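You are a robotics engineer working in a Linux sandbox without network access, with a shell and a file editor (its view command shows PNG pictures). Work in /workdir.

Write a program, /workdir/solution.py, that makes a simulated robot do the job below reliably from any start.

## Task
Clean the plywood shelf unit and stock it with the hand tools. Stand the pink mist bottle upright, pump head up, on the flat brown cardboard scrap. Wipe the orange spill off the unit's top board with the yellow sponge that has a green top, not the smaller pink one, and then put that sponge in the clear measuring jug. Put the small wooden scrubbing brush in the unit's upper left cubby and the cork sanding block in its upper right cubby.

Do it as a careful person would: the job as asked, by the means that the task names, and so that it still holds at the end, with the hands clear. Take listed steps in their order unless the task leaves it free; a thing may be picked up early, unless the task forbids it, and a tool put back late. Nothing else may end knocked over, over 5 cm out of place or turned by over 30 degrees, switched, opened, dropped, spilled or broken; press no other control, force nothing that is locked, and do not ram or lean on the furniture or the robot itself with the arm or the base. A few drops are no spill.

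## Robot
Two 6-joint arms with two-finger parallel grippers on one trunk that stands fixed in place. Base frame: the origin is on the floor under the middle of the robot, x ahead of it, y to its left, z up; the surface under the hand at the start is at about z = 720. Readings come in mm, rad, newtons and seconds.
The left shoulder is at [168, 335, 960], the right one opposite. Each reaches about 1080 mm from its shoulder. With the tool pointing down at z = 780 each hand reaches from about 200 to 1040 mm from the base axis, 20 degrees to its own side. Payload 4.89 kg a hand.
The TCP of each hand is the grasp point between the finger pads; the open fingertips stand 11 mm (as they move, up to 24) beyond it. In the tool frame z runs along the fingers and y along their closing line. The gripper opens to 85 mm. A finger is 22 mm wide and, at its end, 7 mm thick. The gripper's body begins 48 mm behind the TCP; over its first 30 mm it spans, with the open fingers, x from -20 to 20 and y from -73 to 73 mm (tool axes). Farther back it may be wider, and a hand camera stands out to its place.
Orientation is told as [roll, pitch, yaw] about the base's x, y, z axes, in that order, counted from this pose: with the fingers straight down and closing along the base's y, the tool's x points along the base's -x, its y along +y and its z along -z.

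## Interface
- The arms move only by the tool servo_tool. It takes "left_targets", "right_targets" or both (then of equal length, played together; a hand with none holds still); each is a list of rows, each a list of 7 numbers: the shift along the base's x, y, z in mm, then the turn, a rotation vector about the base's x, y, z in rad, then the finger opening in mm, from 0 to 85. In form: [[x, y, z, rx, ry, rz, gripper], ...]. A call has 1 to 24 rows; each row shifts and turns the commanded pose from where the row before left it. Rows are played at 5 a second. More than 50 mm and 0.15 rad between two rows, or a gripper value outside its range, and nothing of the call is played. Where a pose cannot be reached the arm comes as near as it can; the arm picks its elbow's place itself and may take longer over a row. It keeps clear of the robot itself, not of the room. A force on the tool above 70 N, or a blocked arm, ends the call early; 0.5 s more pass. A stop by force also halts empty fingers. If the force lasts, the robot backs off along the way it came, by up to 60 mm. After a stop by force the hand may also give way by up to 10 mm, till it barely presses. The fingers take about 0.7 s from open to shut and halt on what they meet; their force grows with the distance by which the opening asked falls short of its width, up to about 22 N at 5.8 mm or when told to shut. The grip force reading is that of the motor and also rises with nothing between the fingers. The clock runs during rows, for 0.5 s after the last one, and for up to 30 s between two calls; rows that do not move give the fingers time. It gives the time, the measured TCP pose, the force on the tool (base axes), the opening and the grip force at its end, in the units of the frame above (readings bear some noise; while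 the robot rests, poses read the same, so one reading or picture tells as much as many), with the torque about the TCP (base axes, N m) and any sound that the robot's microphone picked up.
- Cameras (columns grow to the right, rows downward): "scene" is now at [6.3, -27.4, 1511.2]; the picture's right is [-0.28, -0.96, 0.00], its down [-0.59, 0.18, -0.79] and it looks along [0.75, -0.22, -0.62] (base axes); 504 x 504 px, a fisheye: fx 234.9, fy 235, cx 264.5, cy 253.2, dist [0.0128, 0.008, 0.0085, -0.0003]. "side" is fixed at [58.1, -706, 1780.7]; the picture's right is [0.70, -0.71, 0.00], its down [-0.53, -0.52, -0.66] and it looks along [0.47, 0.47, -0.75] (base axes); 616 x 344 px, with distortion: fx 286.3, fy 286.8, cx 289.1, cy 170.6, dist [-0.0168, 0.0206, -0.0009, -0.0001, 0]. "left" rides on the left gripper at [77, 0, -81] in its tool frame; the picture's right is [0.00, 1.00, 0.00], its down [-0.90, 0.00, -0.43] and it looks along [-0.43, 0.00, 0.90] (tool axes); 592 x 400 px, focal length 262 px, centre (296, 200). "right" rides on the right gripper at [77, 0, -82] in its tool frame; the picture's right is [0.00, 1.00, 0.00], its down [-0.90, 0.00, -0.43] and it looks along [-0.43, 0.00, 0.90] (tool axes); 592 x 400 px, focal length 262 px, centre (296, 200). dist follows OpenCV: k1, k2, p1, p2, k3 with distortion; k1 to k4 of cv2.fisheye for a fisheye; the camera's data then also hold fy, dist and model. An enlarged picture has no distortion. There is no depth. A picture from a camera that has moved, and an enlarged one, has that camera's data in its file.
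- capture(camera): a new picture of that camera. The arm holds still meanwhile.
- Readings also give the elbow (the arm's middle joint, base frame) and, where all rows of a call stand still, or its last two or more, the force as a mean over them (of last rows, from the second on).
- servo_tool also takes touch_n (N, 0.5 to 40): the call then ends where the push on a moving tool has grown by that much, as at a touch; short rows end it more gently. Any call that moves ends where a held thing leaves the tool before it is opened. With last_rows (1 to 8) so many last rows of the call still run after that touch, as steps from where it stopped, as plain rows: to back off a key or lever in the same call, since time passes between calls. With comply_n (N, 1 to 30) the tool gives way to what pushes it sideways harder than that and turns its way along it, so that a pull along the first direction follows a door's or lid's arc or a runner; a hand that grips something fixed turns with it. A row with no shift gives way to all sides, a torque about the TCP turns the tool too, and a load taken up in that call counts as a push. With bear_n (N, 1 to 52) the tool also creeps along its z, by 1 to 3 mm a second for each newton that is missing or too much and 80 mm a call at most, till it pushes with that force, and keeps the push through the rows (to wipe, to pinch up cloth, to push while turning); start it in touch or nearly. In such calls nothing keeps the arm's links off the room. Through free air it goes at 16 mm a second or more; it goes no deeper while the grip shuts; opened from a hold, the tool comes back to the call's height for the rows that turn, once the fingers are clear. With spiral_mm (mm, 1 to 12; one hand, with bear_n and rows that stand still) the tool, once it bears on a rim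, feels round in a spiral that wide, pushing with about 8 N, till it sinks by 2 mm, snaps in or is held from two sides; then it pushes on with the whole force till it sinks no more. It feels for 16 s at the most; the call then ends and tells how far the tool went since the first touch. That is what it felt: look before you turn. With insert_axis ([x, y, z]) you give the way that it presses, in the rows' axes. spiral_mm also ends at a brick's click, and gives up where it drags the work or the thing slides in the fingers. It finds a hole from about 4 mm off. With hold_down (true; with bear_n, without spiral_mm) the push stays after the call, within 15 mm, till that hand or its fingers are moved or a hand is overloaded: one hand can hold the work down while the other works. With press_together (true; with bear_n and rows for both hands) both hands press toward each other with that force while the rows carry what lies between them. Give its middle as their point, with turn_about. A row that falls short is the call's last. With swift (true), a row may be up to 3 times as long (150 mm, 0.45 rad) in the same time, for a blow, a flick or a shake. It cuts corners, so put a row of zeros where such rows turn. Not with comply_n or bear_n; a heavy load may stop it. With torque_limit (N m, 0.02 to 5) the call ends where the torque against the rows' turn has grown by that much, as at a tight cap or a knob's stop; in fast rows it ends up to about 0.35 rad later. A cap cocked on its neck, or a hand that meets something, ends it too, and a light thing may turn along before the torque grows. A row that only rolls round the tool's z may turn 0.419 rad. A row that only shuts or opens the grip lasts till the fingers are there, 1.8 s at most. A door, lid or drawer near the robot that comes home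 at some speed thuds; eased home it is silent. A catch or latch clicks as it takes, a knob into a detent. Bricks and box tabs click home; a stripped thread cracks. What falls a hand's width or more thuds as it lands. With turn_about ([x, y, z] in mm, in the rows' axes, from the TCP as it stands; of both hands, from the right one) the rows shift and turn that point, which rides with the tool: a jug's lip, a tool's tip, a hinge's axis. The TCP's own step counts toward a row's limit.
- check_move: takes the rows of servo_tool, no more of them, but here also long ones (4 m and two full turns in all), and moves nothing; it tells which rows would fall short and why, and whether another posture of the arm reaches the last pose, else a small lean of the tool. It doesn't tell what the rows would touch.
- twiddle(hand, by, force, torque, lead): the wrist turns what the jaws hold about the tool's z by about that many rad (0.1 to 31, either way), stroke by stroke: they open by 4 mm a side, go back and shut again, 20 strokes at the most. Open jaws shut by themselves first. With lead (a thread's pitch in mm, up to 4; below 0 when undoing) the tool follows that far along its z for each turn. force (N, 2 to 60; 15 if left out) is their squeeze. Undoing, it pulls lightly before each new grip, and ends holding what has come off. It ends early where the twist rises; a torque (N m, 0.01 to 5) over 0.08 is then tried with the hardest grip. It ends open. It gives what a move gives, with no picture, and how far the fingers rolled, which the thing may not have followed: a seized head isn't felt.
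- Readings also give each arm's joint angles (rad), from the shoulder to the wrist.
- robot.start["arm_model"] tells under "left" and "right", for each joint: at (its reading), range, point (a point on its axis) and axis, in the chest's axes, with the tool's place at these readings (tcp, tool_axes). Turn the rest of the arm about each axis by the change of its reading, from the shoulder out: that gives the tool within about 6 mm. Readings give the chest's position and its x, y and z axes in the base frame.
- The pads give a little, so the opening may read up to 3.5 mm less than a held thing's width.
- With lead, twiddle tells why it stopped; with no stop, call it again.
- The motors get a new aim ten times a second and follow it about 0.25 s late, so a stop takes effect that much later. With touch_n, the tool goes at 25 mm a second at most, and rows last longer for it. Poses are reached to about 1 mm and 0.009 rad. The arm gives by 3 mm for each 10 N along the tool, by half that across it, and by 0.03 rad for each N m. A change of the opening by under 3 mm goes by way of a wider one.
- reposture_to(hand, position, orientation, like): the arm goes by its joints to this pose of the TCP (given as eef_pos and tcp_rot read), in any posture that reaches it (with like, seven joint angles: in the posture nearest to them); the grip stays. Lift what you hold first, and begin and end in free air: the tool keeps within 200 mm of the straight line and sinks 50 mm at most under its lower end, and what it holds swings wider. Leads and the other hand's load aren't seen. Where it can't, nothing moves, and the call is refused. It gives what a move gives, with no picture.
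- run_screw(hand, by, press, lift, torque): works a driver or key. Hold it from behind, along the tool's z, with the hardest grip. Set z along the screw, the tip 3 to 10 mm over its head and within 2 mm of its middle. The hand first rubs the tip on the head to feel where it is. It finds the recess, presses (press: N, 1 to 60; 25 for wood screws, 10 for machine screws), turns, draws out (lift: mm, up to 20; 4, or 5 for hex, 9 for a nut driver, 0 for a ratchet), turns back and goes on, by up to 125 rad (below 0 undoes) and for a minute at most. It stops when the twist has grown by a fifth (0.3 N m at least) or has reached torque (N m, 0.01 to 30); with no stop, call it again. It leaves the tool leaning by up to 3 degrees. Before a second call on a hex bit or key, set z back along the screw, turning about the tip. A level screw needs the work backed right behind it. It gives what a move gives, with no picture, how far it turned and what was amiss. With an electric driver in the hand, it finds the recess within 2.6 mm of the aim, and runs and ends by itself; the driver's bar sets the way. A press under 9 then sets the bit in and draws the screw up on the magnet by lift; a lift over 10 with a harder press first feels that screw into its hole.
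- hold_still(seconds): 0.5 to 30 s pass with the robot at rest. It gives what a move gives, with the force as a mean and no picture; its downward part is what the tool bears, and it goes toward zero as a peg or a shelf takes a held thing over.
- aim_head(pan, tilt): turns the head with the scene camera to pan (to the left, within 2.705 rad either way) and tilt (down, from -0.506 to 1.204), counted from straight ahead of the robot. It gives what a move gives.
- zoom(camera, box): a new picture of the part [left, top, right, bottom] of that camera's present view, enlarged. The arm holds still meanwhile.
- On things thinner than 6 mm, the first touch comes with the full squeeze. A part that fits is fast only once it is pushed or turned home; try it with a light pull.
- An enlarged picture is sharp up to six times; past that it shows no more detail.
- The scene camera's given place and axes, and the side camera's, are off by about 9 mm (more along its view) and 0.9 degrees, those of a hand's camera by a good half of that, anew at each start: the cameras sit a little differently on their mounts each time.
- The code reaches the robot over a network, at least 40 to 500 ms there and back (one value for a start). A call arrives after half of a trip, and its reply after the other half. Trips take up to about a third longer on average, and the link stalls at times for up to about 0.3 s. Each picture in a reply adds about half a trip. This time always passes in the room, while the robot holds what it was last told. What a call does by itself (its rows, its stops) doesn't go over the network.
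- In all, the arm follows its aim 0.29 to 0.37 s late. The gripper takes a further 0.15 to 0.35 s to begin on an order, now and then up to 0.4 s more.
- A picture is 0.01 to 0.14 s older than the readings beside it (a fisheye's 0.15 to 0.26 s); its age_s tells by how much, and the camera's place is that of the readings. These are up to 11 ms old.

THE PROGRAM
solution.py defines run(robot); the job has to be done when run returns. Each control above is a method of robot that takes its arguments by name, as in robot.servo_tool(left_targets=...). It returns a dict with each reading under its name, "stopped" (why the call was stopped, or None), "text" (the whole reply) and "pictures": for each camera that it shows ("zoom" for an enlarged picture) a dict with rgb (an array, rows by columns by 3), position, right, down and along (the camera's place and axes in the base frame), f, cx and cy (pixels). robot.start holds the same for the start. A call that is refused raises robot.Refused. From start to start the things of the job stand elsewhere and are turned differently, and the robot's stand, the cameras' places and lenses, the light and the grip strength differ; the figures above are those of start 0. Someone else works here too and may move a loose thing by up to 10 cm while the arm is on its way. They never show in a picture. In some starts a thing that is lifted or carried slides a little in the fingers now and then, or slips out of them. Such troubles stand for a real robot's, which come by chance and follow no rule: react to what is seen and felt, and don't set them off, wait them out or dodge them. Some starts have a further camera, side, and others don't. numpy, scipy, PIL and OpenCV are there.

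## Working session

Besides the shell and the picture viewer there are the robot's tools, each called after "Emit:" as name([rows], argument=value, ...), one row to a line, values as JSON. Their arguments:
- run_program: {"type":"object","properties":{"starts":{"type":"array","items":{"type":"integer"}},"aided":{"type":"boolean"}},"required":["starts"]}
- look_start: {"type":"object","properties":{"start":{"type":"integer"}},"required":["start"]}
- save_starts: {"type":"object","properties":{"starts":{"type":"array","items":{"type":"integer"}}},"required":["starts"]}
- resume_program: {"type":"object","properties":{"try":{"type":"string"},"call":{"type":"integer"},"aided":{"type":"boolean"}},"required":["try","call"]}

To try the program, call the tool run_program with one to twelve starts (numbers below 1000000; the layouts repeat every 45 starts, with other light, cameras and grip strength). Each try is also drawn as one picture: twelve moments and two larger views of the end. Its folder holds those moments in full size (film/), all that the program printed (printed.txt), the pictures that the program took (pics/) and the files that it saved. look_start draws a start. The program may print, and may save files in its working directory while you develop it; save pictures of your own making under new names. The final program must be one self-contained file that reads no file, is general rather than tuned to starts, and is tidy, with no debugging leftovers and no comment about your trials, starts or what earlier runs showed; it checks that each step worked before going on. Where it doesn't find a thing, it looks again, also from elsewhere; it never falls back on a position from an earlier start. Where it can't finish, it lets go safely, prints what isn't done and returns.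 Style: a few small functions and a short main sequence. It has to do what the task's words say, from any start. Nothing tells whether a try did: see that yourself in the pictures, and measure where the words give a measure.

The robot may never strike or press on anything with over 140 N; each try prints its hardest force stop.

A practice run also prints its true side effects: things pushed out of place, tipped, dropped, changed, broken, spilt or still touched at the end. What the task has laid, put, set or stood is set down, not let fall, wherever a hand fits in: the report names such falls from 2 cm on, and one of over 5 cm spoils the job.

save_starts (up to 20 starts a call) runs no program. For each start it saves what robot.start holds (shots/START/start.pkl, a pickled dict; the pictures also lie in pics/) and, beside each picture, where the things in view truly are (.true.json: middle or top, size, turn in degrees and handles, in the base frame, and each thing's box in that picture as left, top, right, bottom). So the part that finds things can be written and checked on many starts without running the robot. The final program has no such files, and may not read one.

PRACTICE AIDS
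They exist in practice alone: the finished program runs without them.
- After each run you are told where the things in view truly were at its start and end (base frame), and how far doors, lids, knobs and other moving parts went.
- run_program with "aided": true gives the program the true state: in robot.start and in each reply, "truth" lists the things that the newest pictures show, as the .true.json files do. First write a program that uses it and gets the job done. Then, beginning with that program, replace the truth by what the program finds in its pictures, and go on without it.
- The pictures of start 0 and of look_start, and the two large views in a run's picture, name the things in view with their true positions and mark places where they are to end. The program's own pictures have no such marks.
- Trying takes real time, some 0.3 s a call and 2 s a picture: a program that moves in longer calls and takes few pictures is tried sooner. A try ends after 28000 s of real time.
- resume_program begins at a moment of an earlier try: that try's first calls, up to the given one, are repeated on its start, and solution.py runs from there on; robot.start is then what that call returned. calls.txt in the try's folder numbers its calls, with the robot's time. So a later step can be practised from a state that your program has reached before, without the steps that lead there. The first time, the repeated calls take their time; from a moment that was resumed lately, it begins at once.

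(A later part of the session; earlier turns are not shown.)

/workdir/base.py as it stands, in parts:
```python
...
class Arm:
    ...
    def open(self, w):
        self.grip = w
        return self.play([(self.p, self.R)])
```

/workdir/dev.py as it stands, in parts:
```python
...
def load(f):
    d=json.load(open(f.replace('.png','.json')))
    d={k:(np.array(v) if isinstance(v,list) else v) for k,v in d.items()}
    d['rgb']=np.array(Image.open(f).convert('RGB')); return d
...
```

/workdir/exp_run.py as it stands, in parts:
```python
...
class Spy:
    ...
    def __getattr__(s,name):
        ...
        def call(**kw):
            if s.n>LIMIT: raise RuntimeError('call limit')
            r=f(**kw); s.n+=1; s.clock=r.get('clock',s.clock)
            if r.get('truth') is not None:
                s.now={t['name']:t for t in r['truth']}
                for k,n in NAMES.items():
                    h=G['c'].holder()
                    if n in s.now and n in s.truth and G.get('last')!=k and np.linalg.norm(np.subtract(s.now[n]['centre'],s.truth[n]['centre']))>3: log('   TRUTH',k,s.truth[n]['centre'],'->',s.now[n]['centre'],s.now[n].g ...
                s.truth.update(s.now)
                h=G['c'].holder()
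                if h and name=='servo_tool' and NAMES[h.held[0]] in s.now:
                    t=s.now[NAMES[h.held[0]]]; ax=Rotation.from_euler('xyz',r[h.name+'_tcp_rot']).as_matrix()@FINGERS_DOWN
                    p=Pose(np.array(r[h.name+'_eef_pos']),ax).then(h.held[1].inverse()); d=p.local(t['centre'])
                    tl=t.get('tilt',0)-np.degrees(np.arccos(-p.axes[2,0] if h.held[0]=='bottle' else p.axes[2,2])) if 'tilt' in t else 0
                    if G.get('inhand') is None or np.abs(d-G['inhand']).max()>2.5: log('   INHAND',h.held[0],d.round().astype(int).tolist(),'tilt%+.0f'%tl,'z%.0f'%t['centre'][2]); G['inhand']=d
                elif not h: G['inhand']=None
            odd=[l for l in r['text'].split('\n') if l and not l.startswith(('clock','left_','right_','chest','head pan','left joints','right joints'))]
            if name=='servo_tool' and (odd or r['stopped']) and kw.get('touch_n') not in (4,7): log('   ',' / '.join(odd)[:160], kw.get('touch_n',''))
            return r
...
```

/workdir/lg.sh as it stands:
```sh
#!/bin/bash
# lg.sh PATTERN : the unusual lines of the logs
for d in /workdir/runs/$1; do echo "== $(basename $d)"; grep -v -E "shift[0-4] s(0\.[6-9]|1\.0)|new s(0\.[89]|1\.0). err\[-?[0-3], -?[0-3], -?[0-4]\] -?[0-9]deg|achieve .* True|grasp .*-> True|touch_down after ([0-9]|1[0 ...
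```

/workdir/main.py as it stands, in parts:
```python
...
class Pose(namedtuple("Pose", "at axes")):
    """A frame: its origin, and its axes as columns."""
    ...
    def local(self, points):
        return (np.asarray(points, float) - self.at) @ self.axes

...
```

Emit:
run_program(starts=[48,60,62,63,64,65,66,67], aided=true)

```text
start 48: the program ran to its end; ended at 499 s after 204 calls; force stops 0; side effects: none; picture: runs/028_start48/film.png
truly, at the start (base frame, mm): mist bottle middle [778.0, -522.0, 966.0], turned -136.0 degrees; cardboard scrap middle [605.0, -69.0, 722.0], turned -146.0 degrees; sponge middle [320.0, -529.0, 736.0]; measuring jug middle [0.0, -692.0, 792.0], turned 145.0 degrees; small scrubbing brush middle [395.0, -252.0, 737.0], turned 134.0 degrees; upper left cubby top [797.0, -603.0, 949.0], turned -135.0 degrees; sanding block middle [430.0, -402.0, 735.0], turned 71.0 degrees; upper right cubby top [653.0, -747.0, 949.0], turned -135.0 degrees
truly, at the end (base frame, mm): mist bottle middle [606.0, -67.0, 778.0], turned 123.0 degrees; cardboard scrap middle [605.0, -69.0, 722.0], turned -146.0 degrees; sponge middle [9.0, -698.0, 771.0]; measuring jug middle [0.0, -692.0, 792.0], turned 145.0 degrees; small scrubbing brush middle [742.0, -546.0, 966.0], turned 136.0 degrees; upper left cubby top [797.0, -603.0, 949.0], turned -135.0 degrees; sanding block middle [604.0, -696.0, 964.0], turned -45.0 degrees; upper right cubby top [653.0, -747.0, 949.0], turned -135.0 degrees
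truly, parts that move: mist button slides from 0 (shut) to 5 (open) mm: -0 at the start, -0 to -0 on the way, -0 at the end; spray cleaner trigger turns from 0 (shut) to 20 (open) degrees: -0 at the start, -0 to -0 on the way, -0 at the end; plywood drawer slides from 0 (shut) to 190 (open) mm: 0 at the start, 0 to 0 on the way, 0 at the end
204 The job is done.

start 60: the program ran to its end; ended at 820 s after 356 calls; force stops 1, the hardest at 70 N; side effects: none; picture: runs/028_start60/film.png
truly, at the start (base frame, mm): mist bottle middle [663.0, 778.0, 966.0], turned -46.0 degrees; cardboard scrap middle [353.0, 504.0, 722.0], turned 21.0 degrees; sponge middle [525.0, 220.0, 736.0]; measuring jug middle [683.0, -10.0, 792.0], turned -119.0 degrees; small scrubbing brush middle [480.0, 397.0, 737.0], turned -13.0 degrees; upper left cubby top [744.0, 797.0, 949.0], turned -45.0 degrees; sanding block middle [602.0, 336.0, 735.0], turned 108.0 degrees; upper right cubby top [888.0, 654.0, 949.0], turned -45.0 degrees
truly, at the end (base frame, mm): mist bottle middle [354.0, 504.0, 778.0], turned 106.0 degrees; cardboard scrap middle [354.0, 504.0, 722.0], turned 21.0 degrees; sponge middle [684.0, 7.0, 771.0]; measuring jug middle [683.0, -10.0, 792.0], turned -119.0 degrees; small scrubbing brush middle [693.0, 745.0, 966.0], turned -135.0 degrees; upper left cubby top [744.0, 797.0, 949.0], turned -45.0 degrees; sanding block middle [839.0, 605.0, 964.0], turned -134.0 degrees; upper right cubby top [888.0, 654.0, 949.0], turned -45.0 degrees
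truly, parts that move: mist button slides from 0 (shut) to 5 (open) mm: -0 at the start, -0 to -0 on the way, -0 at the end; plywood drawer slides from 0 (shut) to 190 (open) mm: 0 at the start, 0 to 0 on the way, 0 at the end; spray cleaner trigger turns from 0 (shut) to 20 (open) degrees: -0 at the start, -0 to -0 on the way, -0 at the end
68 Trouble: the left arm didn't arrive (stopped in row 19 (left hand): the held thing left the tool; the commanded pose is now the measured one)
105 Trouble: lifting the bottle: stopped in row 13 (left hand): the held thing left the tool; the commanded pose is now the measured one
141 Trouble: the left arm didn't arrive (stopped in row 9 (left hand): the held thing left the tool; the commanded pose is now the measured one)
291 Trouble: lifting the block: stopped in row 16 (left hand): the held thing left the tool; the commanded pose is now the measured one
310 Trouble: the left arm didn't arrive (stopped in row 20 (left hand): the held thing left the tool; the commanded pose is now the measured one)
356 The job is done.

start 62: the program ran to its end; ended at 619 s after 244 calls; force stops 0; side effects: none; picture: runs/028_start62/film.png
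truly, at the start (base frame, mm): mist bottle middle [969.0, 131.0, 966.0], turned -91.0 degrees; cardboard scrap middle [634.0, 80.0, 722.0], turned 46.0 degrees; sponge middle [637.0, -31.0, 736.0]; measuring jug middle [439.0, -247.0, 792.0], turned -54.0 degrees; small scrubbing brush middle [495.0, 128.0, 737.0], turned -125.0 degrees; upper left cubby top [1040.0, 87.0, 949.0], turned -90.0 degrees; sanding block middle [483.0, -76.0, 735.0], turned 170.0 degrees; upper right cubby top [1040.0, -116.0, 949.0], turned -90.0 degrees
truly, at the end (base frame, mm): mist bottle middle [635.0, 79.0, 778.0], turned 59.0 degrees; cardboard scrap middle [634.0, 80.0, 722.0], turned 46.0 degrees; sponge middle [434.0, -233.0, 770.0]; measuring jug middle [439.0, -247.0, 792.0], turned -54.0 degrees; small scrubbing brush middle [961.0, 89.0, 966.0], turned -180.0 degrees; upper left cubby top [1040.0, 87.0, 949.0], turned -90.0 degrees; sanding block middle [970.0, -115.0, 964.0], turned 1.0 degrees; upper right cubby top [1040.0, -116.0, 949.0], turned -90.0 degrees
truly, parts that move: mist button slides from 0 (shut) to 5 (open) mm: -0 at the start, -0 to -0 on the way, -0 at the end; plywood drawer slides from 0 (shut) to 190 (open) mm: 0 at the start, 0 to 0 on the way, 0 at the end
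244 The job is done.

start 63: the program ran to its end; ended at 630 s after 247 calls; force stops 0; side effects: none; picture: runs/028_start63/film.png
truly, at the start (base frame, mm): mist bottle middle [969.0, 131.0, 966.0], turned -91.0 degrees; cardboard scrap middle [669.0, 281.0, 722.0], turned -7.0 degrees; sponge middle [476.0, -15.0, 736.0]; measuring jug middle [459.0, -544.0, 792.0], turned -72.0 degrees; small scrubbing brush middle [614.0, 64.0, 737.0], turned -111.0 degrees; upper left cubby top [1040.0, 87.0, 949.0], turned -90.0 degrees; sanding block middle [628.0, -131.0, 735.0], turned 115.0 degrees; upper right cubby top [1040.0, -116.0, 949.0], turned -90.0 degrees
truly, at the end (base frame, mm): mist bottle middle [671.0, 281.0, 778.0], turned 77.0 degrees; cardboard scrap middle [669.0, 281.0, 722.0], turned -7.0 degrees; sponge middle [450.0, -527.0, 771.0]; measuring jug middle [459.0, -544.0, 792.0], turned -72.0 degrees; small scrubbing brush middle [961.0, 88.0, 966.0], turned -180.0 degrees; upper left cubby top [1040.0, 87.0, 949.0], turned -90.0 degrees; sanding block middle [973.0, -115.0, 964.0], turned 0.0 degrees; upper right cubby top [1040.0, -116.0, 949.0], turned -90.0 degrees
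truly, parts that move: mist button slides from 0 (shut) to 5 (open) mm: -0 at the start, -0 to -0 on the way, -0 at the end; plywood drawer slides from 0 (shut) to 190 (open) mm: 0 at the start, 0 to 0 on the way, 0 at the end; spray cleaner trigger turns from 0 (shut) to 20 (open) degrees: -0 at the start, -0 to -0 on the way, -0 at the end
160 Trouble: the fingers didn't close on the brush as planned
247 The job is done.

start 64: the program ran to its end; ended at 756 s after 285 calls; force stops 0; side effects: none; picture: runs/028_start64/film.png
truly, at the start (base frame, mm): mist bottle middle [919.0, 181.0, 966.0], turned -91.0 degrees; cardboard scrap middle [628.0, 205.0, 722.0], turned 132.0 degrees; sponge middle [447.0, -126.0, 736.0]; measuring jug middle [490.0, -387.0, 792.0], turned -174.0 degrees; small scrubbing brush middle [437.0, 148.0, 737.0], turned 73.0 degrees; upper left cubby top [990.0, 137.0, 949.0], turned -90.0 degrees; sanding block middle [522.0, 16.0, 735.0], turned 52.0 degrees; upper right cubby top [990.0, -66.0, 949.0], turned -90.0 degrees
truly, at the end (base frame, mm): mist bottle middle [631.0, 205.0, 778.0], turned 70.0 degrees; cardboard scrap middle [628.0, 205.0, 722.0], turned 132.0 degrees; sponge middle [500.0, -380.0, 771.0]; measuring jug middle [490.0, -387.0, 792.0], turned -174.0 degrees; small scrubbing brush middle [912.0, 138.0, 966.0], turned 0.0 degrees; upper left cubby top [990.0, 137.0, 949.0], turned -90.0 degrees; sanding block middle [920.0, -65.0, 964.0], turned -179.0 degrees; upper right cubby top [990.0, -66.0, 949.0], turned -90.0 degrees
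truly, parts that move: mist button slides from 0 (shut) to 5 (open) mm: -0 at the start, -0 to -0 on the way, -0 at the end; plywood drawer slides from 0 (shut) to 190 (open) mm: 0 at the start, 0 to 0 on the way, 0 at the end; spray cleaner trigger turns from 0 (shut) to 20 (open) degrees: -0 at the start, -0 to -0 on the way, -0 at the end
181 Trouble: lifting the block: stopped in row 15 (left hand): the held thing left the tool; the commanded pose is now the measured one
206 Trouble: the left arm didn't arrive (stopped in row 11 (left hand): the held thing left the tool; the commanded pose is now the measured one)
285 The job is done.

start 65: the program ran to its end; ended at 460 s after 199 calls; force stops 0; side effects: none; picture: runs/028_start65/film.png
truly, at the start (base frame, mm): mist bottle middle [663.0, 707.0, 966.0], turned -46.0 degrees; cardboard scrap middle [298.0, 588.0, 722.0], turned -127.0 degrees; sponge middle [713.0, 227.0, 736.0]; measuring jug middle [576.0, 58.0, 792.0], turned 11.0 degrees; small scrubbing brush middle [336.0, 335.0, 737.0], turned 148.0 degrees; upper left cubby top [744.0, 727.0, 949.0], turned -45.0 degrees; sanding block middle [556.0, 289.0, 735.0], turned -48.0 degrees; upper right cubby top [888.0, 583.0, 949.0], turned -45.0 degrees
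truly, at the end (base frame, mm): mist bottle middle [300.0, 590.0, 778.0], turned -146.0 degrees; cardboard scrap middle [298.0, 589.0, 722.0], turned -127.0 degrees; sponge middle [560.0, 59.0, 771.0]; measuring jug middle [576.0, 58.0, 792.0], turned 11.0 degrees; small scrubbing brush middle [691.0, 673.0, 966.0], turned 45.0 degrees; upper left cubby top [744.0, 727.0, 949.0], turned -45.0 degrees; sanding block middle [839.0, 535.0, 964.0], turned -135.0 degrees; upper right cubby top [888.0, 583.0, 949.0], turned -45.0 degrees
truly, parts that move: mist button slides from 0 (shut) to 5 (open) mm: -0 at the start, -0 to -0 on the way, -0 at the end; plywood drawer slides from 0 (shut) to 190 (open) mm: 0 at the start, 0 to 0 on the way, 0 at the end
154 Trouble: the fingers didn't close on the block as planned
199 The job is done.

start 66: the program ran to its end; ended at 475 s after 201 calls; force stops 0; side effects: none; picture: runs/028_start66/film.png
truly, at the start (base frame, mm): mist bottle middle [869.0, 331.0, 966.0], turned -91.0 degrees; cardboard scrap middle [363.0, 593.0, 722.0], turned -103.0 degrees; sponge middle [297.0, 62.0, 736.0]; measuring jug middle [419.0, -241.0, 792.0], turned 116.0 degrees; small scrubbing brush middle [570.0, 282.0, 737.0], turned 105.0 degrees; upper left cubby top [940.0, 287.0, 949.0], turned -90.0 degrees; sanding block middle [462.0, 136.0, 735.0], turned 82.0 degrees; upper right cubby top [940.0, 84.0, 949.0], turned -90.0 degrees
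truly, at the end (base frame, mm): mist bottle middle [360.0, 594.0, 778.0], turned 180.0 degrees; cardboard scrap middle [363.0, 593.0, 722.0], turned -103.0 degrees; sponge middle [421.0, -246.0, 771.0]; measuring jug middle [419.0, -241.0, 792.0], turned 116.0 degrees; small scrubbing brush middle [863.0, 287.0, 966.0], turned 0.0 degrees; upper left cubby top [940.0, 287.0, 949.0], turned -90.0 degrees; sanding block middle [874.0, 85.0, 964.0], turned 0.0 degrees; upper right cubby top [940.0, 84.0, 949.0], turned -90.0 degrees
truly, parts that move: mist button slides from 0 (shut) to 5 (open) mm: -0 at the start, -0 to -0 on the way, -0 at the end; plywood drawer slides from 0 (shut) to 190 (open) mm: 0 at the start, 0 to 0 on the way, 0 at the end; spray cleaner trigger turns from 0 (shut) to 20 (open) degrees: -0 at the start, -0 to -0 on the way, -0 at the end
201 The job is done.

start 67: the program ran to its end; ended at 567 s after 213 calls; force stops 0; side effects: none; picture: runs/028_start67/film.png
truly, at the start (base frame, mm): mist bottle middle [869.0, 331.0, 966.0], turned -91.0 degrees; cardboard scrap middle [398.0, 445.0, 722.0], turned 17.0 degrees; sponge middle [514.0, 183.0, 736.0]; measuring jug middle [374.0, -303.0, 792.0], turned -148.0 degrees; small scrubbing brush middle [298.0, 279.0, 737.0], turned 99.0 degrees; upper left cubby top [940.0, 287.0, 949.0], turned -90.0 degrees; sanding block middle [319.0, 98.0, 735.0], turned 34.0 degrees; upper right cubby top [940.0, 84.0, 949.0], turned -90.0 degrees
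truly, at the end (base frame, mm): mist bottle middle [401.0, 443.0, 778.0], turned 153.0 degrees; cardboard scrap middle [398.0, 445.0, 722.0], turned 17.0 degrees; sponge middle [387.0, -284.0, 771.0]; measuring jug middle [374.0, -303.0, 792.0], turned -148.0 degrees; small scrubbing brush middle [864.0, 288.0, 966.0], turned -180.0 degrees; upper left cubby top [940.0, 287.0, 949.0], turned -90.0 degrees; sanding block middle [871.0, 84.0, 964.0], turned -180.0 degrees; upper right cubby top [940.0, 84.0, 949.0], turned -90.0 degrees
truly, parts that move: mist button slides from 0 (shut) to 5 (open) mm: -0 at the start, -0 to -0 on the way, -0 at the end; plywood drawer slides from 0 (shut) to 190 (open) mm: 0 at the start, 0 to 0 on the way, 0 at the end; spray cleaner trigger turns from 0 (shut) to 20 (open) degrees: -0 at the start, -0 to -0 on the way, -0 at the end
213 The job is done.
```

```bash
cd /workdir; sed -i 's/shift\[0-4\] s(0\\.\[6-9\]|1\\.0)|new s(0\\.\[89\]|1\\.0). err/shift[0-4] s(0\\.[6-9]|1\\.0)|new s(0\\.[89]|1\\.0).,... err/' lg.sh; ./lg.sh '028_start60' 190 70
```

```text
== 028_start60
 66 135s    INHAND bottle [8, 0, -21] tilt+0 z1061
 68 140s    INHAND bottle [152, 27, -313] tilt+61 z737
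 68 140s     heard: click, thud / stopped in row 19 (left hand): the held thing left the tool; the commanded pose is now the measured one 
 68 140s PRINT Trouble: the left arm didn't arrive (stopped in row 19 (left hand): the held thing left the tool; the commanded pose is now the measured one)
 95 191s locate #19 bottle new s0.78,1.0 err[2, -4, 0] 0deg tilt90
105 215s    INHAND bottle [36, -34, -142] tilt+1 z737
105 215s     heard: thud / stopped in row 13 (left hand): the held thing left the tool; the commanded pose is now the measured one 
105 215s PRINT Trouble: lifting the bottle: stopped in row 13 (left hand): the held thing left the tool; the commanded pose is now the measured one
108 221s     stops so far: 1, the hardest at 70 N / stopped in row 7 (left hand): the force on the tool passed its limit at 70 N (the readings are from after the stop); the  
109 222s     stops so far: 1, the hardest at 70 N 
111 226s     stops so far: 1, the hardest at 70 N 
112 226s locate #23 bottle new s1.00,1.0 err[4, 2, 0] -93deg tilt90
114 230s     stops so far: 1, the hardest at 70 N 
115 232s     stops so far: 1, the hardest at 70 N 
117 237s     stops so far: 1, the hardest at 70 N 10
119 242s     stops so far: 1, the hardest at 70 N 10
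121 245s     stops so far: 1, the hardest at 70 N 
122 249s     stops so far: 1, the hardest at 70 N 
124 252s     stops so far: 1, the hardest at 70 N 
126 260s     stops so far: 1, the hardest at 70 N 10
128 266s     stops so far: 1, the hardest at 70 N 
129 269s     stops so far: 1, the hardest at 70 N 
131 273s     stops so far: 1, the hardest at 70 N 
132 275s     stops so far: 1, the hardest at 70 N 
134 280s     stops so far: 1, the hardest at 70 N 10
136 286s     stops so far: 1, the hardest at 70 N 10
138 288s     stops so far: 1, the hardest at 70 N 
139 292s     stops so far: 1, the hardest at 70 N 
141 295s    INHAND bottle [51, 133, -217] tilt+5 z737
141 295s     heard: thud / stops so far: 1, the hardest at 70 N / stopped in row 9 (left hand): the held thing left the tool; the commanded pose is now the measured one 
141 295s PRINT Trouble: the left arm didn't arrive (stopped in row 9 (left hand): the held thing left the tool; the commanded pose is now the measured one)
142 297s     stops so far: 1, the hardest at 70 N 
143 299s     stops so far: 1, the hardest at 70 N 
144 301s     stops so far: 1, the hardest at 70 N 
146 304s     stops so far: 1, the hardest at 70 N 
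147 304s locate #31 bottle new s0.91,1.0 err[1, -4, 0] -117deg tilt90
149 309s     stops so far: 1, the hardest at 70 N 
152 312s     stops so far: 1, the hardest at 70 N 
153 314s     stops so far: 1, the hardest at 70 N 
154 321s     stops so far: 1, the hardest at 70 N 10
156 328s     stops so far: 1, the hardest at 70 N 
157 330s     stops so far: 1, the hardest at 70 N 
157 330s drag_clear bottle
159 333s     stops so far: 1, the hardest at 70 N 
160 333s locate #33 bottle new s0.98,1.0 err[2, -4, 0] -5deg tilt90
162 338s     stops so far: 1, the hardest at 70 N 
163 340s     stops so far: 1, the hardest at 70 N 
165 346s     stops so far: 1, the hardest at 70 N 10
167 352s     stops so far: 1, the hardest at 70 N 10
169 354s     stops so far: 1, the hardest at 70 N 
170 358s     stops so far: 1, the hardest at 70 N 
172 364s     stops so far: 1, the hardest at 70 N 
174 373s     stops so far: 1, the hardest at 70 N 10
176 379s     stops so far: 1, the hardest at 70 N 
177 382s     stops so far: 1, the hardest at 70 N 
179 385s     stops so far: 1, the hardest at 70 N 
182 391s     stops so far: 1, the hardest at 70 N 
183 394s     stops so far: 1, the hardest at 70 N 
186 399s     stops so far: 1, the hardest at 70 N 
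187 401s     stops so far: 1, the hardest at 70 N 
189 406s     stops so far: 1, the hardest at 70 N 10
191 412s     stops so far: 1, the hardest at 70 N 10
193 415s     stops so far: 1, the hardest at 70 N 
194 419s    INHAND sponge [0, 0, -11] tilt+0 z912
194 419s     stops so far: 1, the hardest at 70 N 
196 422s     stops so far: 1, the hardest at 70 N 
198 430s     stops so far: 1, the hardest at 70 N 10
199 433s    INHAND sponge [0, 0, -7] tilt+0 z738
200 436s     stops so far: 1, the hardest at 70 N 
201 438s     stops so far: 1, the hardest at 70 N 
```

```bash
cd /workdir && ./lg.sh '028_start[46][2-8]' 120 30 | grep -v "INHAND sponge"
```

```text
== 028_start48
 33  61s locate #5 jug new s0.75,1.0 err[1, 1, 0] -5deg tilt0
== 028_start62
 35  66s locate #5 jug new s0.78,1.0 err[-2, -2, 0] 2deg tilt0
196 500s locate #38 block shift5 s0.99,1.0 err[-3, 0, 0] 0deg tilt0
== 028_start63
160 413s PRINT Trouble: the fingers didn't close on the brush as planned
== 028_start64
181 487s    INHAND block [39, -4, -142] tilt-0 z735
181 487s     heard: thud / stopped in row 15 (left hand): the held thing left the tool; the commanded pose is now the me
181 487s PRINT Trouble: lifting the block: stopped in row 15 (left hand): the held thing left the tool; the commanded po
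206 554s    INHAND block [17, 20, -269] tilt-0 z735
206 554s     heard: thud / stopped in row 11 (left hand): the held thing left the tool; the commanded pose is now the me
206 554s PRINT Trouble: the left arm didn't arrive (stopped in row 11 (left hand): the held thing left the tool; the com
== 028_start65
151 361s    TRUTH block [556.0, 289.0, 735.0] -> [537.0, 383.0, 735.0] 0
154 366s PRINT Trouble: the fingers didn't close on the block as planned
== 028_start66
125 298s locate #24 brush shift163 s1.00,1.0 err[11, 19, 0] 1deg tilt0
131 309s locate #25 brush  s0.09,1.0 none
131 309s grasp brush left lean130o -> False 54mm 0N
== 028_start67
 35  71s locate #5 jug new s0.88,1.0 err[-1, 1, 0] 12deg tilt0
125 328s locate #24 sponge shift75 s0.79,1.0 err[2, 2, -4] 0deg tilt
199 538s locate #40 sponge shift77 s0.77,1.0 err[2, 2, -4] 0deg tilt
```

```bash
cd /workdir && sed -i "s/'chest','head pan'/'chest','stops so far','head pan'/" exp_run.py; sed -i 's/|TRUTH sponge/|s     stops so far: .* N [0-9]*$|INHAND sponge .[0-9], -?[0-5], -?([0-9]|1[0-2])\\]|TRUTH sponge/' lg.sh; grep -v "s     stops so far: .* N [0-9]*$" runs/028_start60/log.txt | sed -n '12,62p' | cut -c1-200; python - <<'E'
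import pickle,numpy as np
from main import *
r=pickle.load(open('runs/028_start60/rec.pkl','rb')); U=Pose(*r['unit'])
for i in range(12,34):
    x=r['rec'][i]; t=x['alltruth']['mist bottle']; a=x['arms'][0]
    print(i,x['n'],x['cam'],x.get('tag',''),'tcp',U.local(a[1][0]).round(),'bottle',U.local(t['centre']).round(),t['yaw'],t['tilt'],'mist bottle' in x['truth'])
E
```

```text
 60 120s locate #11 bottle shift1 s0.90,1.0 err[1, 0, 1] 0deg tilt90
 62 124s locate #12 bottle shift1 s0.86,1.0 err[2, 1, 1] 0deg tilt90
 65 132s grasp bottle left lean60 -> True 36mm 34N
 66 135s    INHAND bottle [8, 0, -21] tilt+0 z1061
 68 140s    INHAND bottle [152, 27, -313] tilt+61 z737
 68 140s     heard: click, thud / stopped in row 19 (left hand): the held thing left the tool; the commanded pose is now the measured one 
 68 140s PRINT Trouble: the left arm didn't arrive (stopped in row 19 (left hand): the held thing left the tool; the commanded pose is now the measured one)
 95 191s locate #19 bottle new s0.78,1.0 err[2, -4, 0] 0deg tilt90
 99 198s locate #20 bottle shift4 s0.82,1.0 err[1, -1, 0] 0deg tilt90
101 203s locate #21 bottle shift4 s0.70,0.1 err[-1, 0, 0] 1deg tilt90
104 212s grasp bottle left lean0 -> True 35mm 34N
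105 215s    INHAND bottle [36, -34, -142] tilt+1 z737
105 215s     heard: thud / stopped in row 13 (left hand): the held thing left the tool; the commanded pose is now the measured one 
105 215s PRINT Trouble: lifting the bottle: stopped in row 13 (left hand): the held thing left the tool; the commanded pose is now the measured one
108 221s     stops so far: 1, the hardest at 70 N / stopped in row 7 (left hand): the force on the tool passed its limit at 70 N (the readings are from after the stop); the  
112 226s locate #23 bottle new s1.00,1.0 err[4, 2, 0] -93deg tilt90
116 232s locate #24 bottle shift2 s0.93,1.0 err[3, 1, 0] -92deg tilt90
118 237s locate #25 bottle shift1 s0.92,1.0 err[2, 0, 0] -92deg tilt90
121 245s grasp bottle left lean0 -> True 35mm 35N
122 249s    INHAND bottle [-1, 0, 1] tilt+1 z929
127 264s touch_down after 22mm 35mm 
133 275s locate #28 bottle shift1 s0.90,1.0 err[2, -1, 1] -3deg tilt90
135 280s locate #29 bottle shift1 s0.87,1.0 err[1, -1, 1] -3deg tilt90
138 288s grasp bottle left lean50 -> True 35mm 34N
139 292s    INHAND bottle [-1, 0, 0] tilt+0 z908
141 295s    INHAND bottle [51, 133, -217] tilt+5 z737
141 295s     heard: thud / stops so far: 1, the hardest at 70 N / stopped in row 9 (left hand): the held thing left the tool; the commanded pose is now the measured one 
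141 295s PRINT Trouble: the left arm didn't arrive (stopped in row 9 (left hand): the held thing left the tool; the commanded pose is now the measured one)
147 304s locate #31 bottle new s0.91,1.0 err[1, -4, 0] -117deg tilt90
150 309s locate #32 bottle shift1 s0.92,1.0 err[2, -4, 0] -117deg tilt90
155 324s touch_down after 12mm 16mm 
157 330s drag_clear bottle
160 333s locate #33 bottle new s0.98,1.0 err[2, -4, 0] -5deg tilt90
164 340s locate #34 bottle shift2 s0.95,1.0 err[2, -4, 0] -7deg tilt90
166 346s locate #35 bottle shift1 s0.98,1.0 err[2, -3, 0] -7deg tilt90
169 354s grasp bottle left lean60o -> True 36mm 34N
170 358s    INHAND bottle [-4, 0, 0] tilt-0 z907
173 364s locate #37 cardboard shift1 s1.00,1.0 err[0, 1, 0] 0deg tilt0
175 377s touch_down after 19mm 36mm 
180 385s locate #38 bottle shift1 s0.89,1.0 err[1, 1, -4] 0deg tilt0
180 385s achieve stand_bottle True
184 394s spill_in #39 (226, [51.0, -24.0], [99.0, 30.0])
188 401s locate #40 sponge shift1 s0.99,1.0 err[0, 0, 0] 0deg tilt
190 406s locate #41 sponge shift1 s0.99,1.0 err[0, 0, 0] 0deg tilt
193 415s grasp sponge left lean0 -> True 26mm 20N
194 419s    INHAND sponge [0, 0, -11] tilt+0 z912
199 433s    INHAND sponge [0, 0, -7] tilt+0 z738
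199 433s touch_down after 12mm 26mm 
206 448s locate #44 sponge shift1 s1.00,1.0 err[0, 0, 0] 0deg tilt
208 453s locate #45 sponge shift0 s1.00,1.0 err[0, 0, 0] 0deg tilt
211 462s grasp sponge left lean49o -> True 26mm 18N
12 62 left  tcp [ -15.  109. 1046.] bottle [ 60. 106. 966.] -47.0 90 True
13 64 left pre0 tcp [ 40. 105. 973.] bottle [ 60. 106. 966.] -47.0 90 True
14 74 left  tcp [-473.   42. 1113.] bottle [-195.  294.  737.] -56.0 90 True
15 79 right  tcp [-524.   74. 1460.] bottle [-195.  294.  737.] -56.0 90 True
16 84 left  tcp [-484.  144. 1113.] bottle [-195.  294.  737.] -56.0 90 True
17 87 left  tcp [-495. -330. 1112.] bottle [-195.  294.  737.] -56.0 90 True
18 91 left  tcp [ -87.  100. 1033.] bottle [-195.  294.  737.] -56.0 90 True
19 95 left  tcp [-494.  -50. 1112.] bottle [-195.  294.  737.] -56.0 90 True
20 99 left  tcp [-198.  289.  937.] bottle [-195.  294.  737.] -56.0 90 True
21 101 left  tcp [-195.  293.  852.] bottle [-195.  294.  737.] -56.0 90 True
22 103 left pre0 tcp [-195.  294.  747.] bottle [-195.  294.  737.] -56.0 90 True
23 112 left  tcp [-296.  292. 1133.] bottle [-169.  252.  737.] 20.0 90 True
24 116 left  tcp [-165.  249.  937.] bottle [-169.  252.  737.] 20.0 90 True
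25 118 left  tcp [-165.  250.  852.] bottle [-169.  252.  737.] 20.0 90 True
26 120 left pre0 tcp [-169.  251.  746.] bottle [-169.  252.  737.] 20.0 90 True
27 125 left  tcp [-190.    0.  922.] bottle [-191.    1.  914.] -73.0 90 True
28 133 left  tcp [-243.  125.  917.] bottle [-190.    2.  737.] -108.0 90 True
29 135 left  tcp [-218.   65.  827.] bottle [-190.    2.  737.] -108.0 90 True
30 137 left pre0 tcp [-197.   20.  746.] bottle [-190.    2.  737.] -108.0 90 True
31 147 left  tcp [-328.  114. 1112.] bottle [-43. 195. 737.] -37.0 90 True
32 150 left  tcp [-209.  191. 1111.] bottle [-43. 195. 737.] -37.0 90 True
33 160 left  tcp [-281.  193. 1112.] bottle [-116.  196.  737.] -147.0 90 True
```

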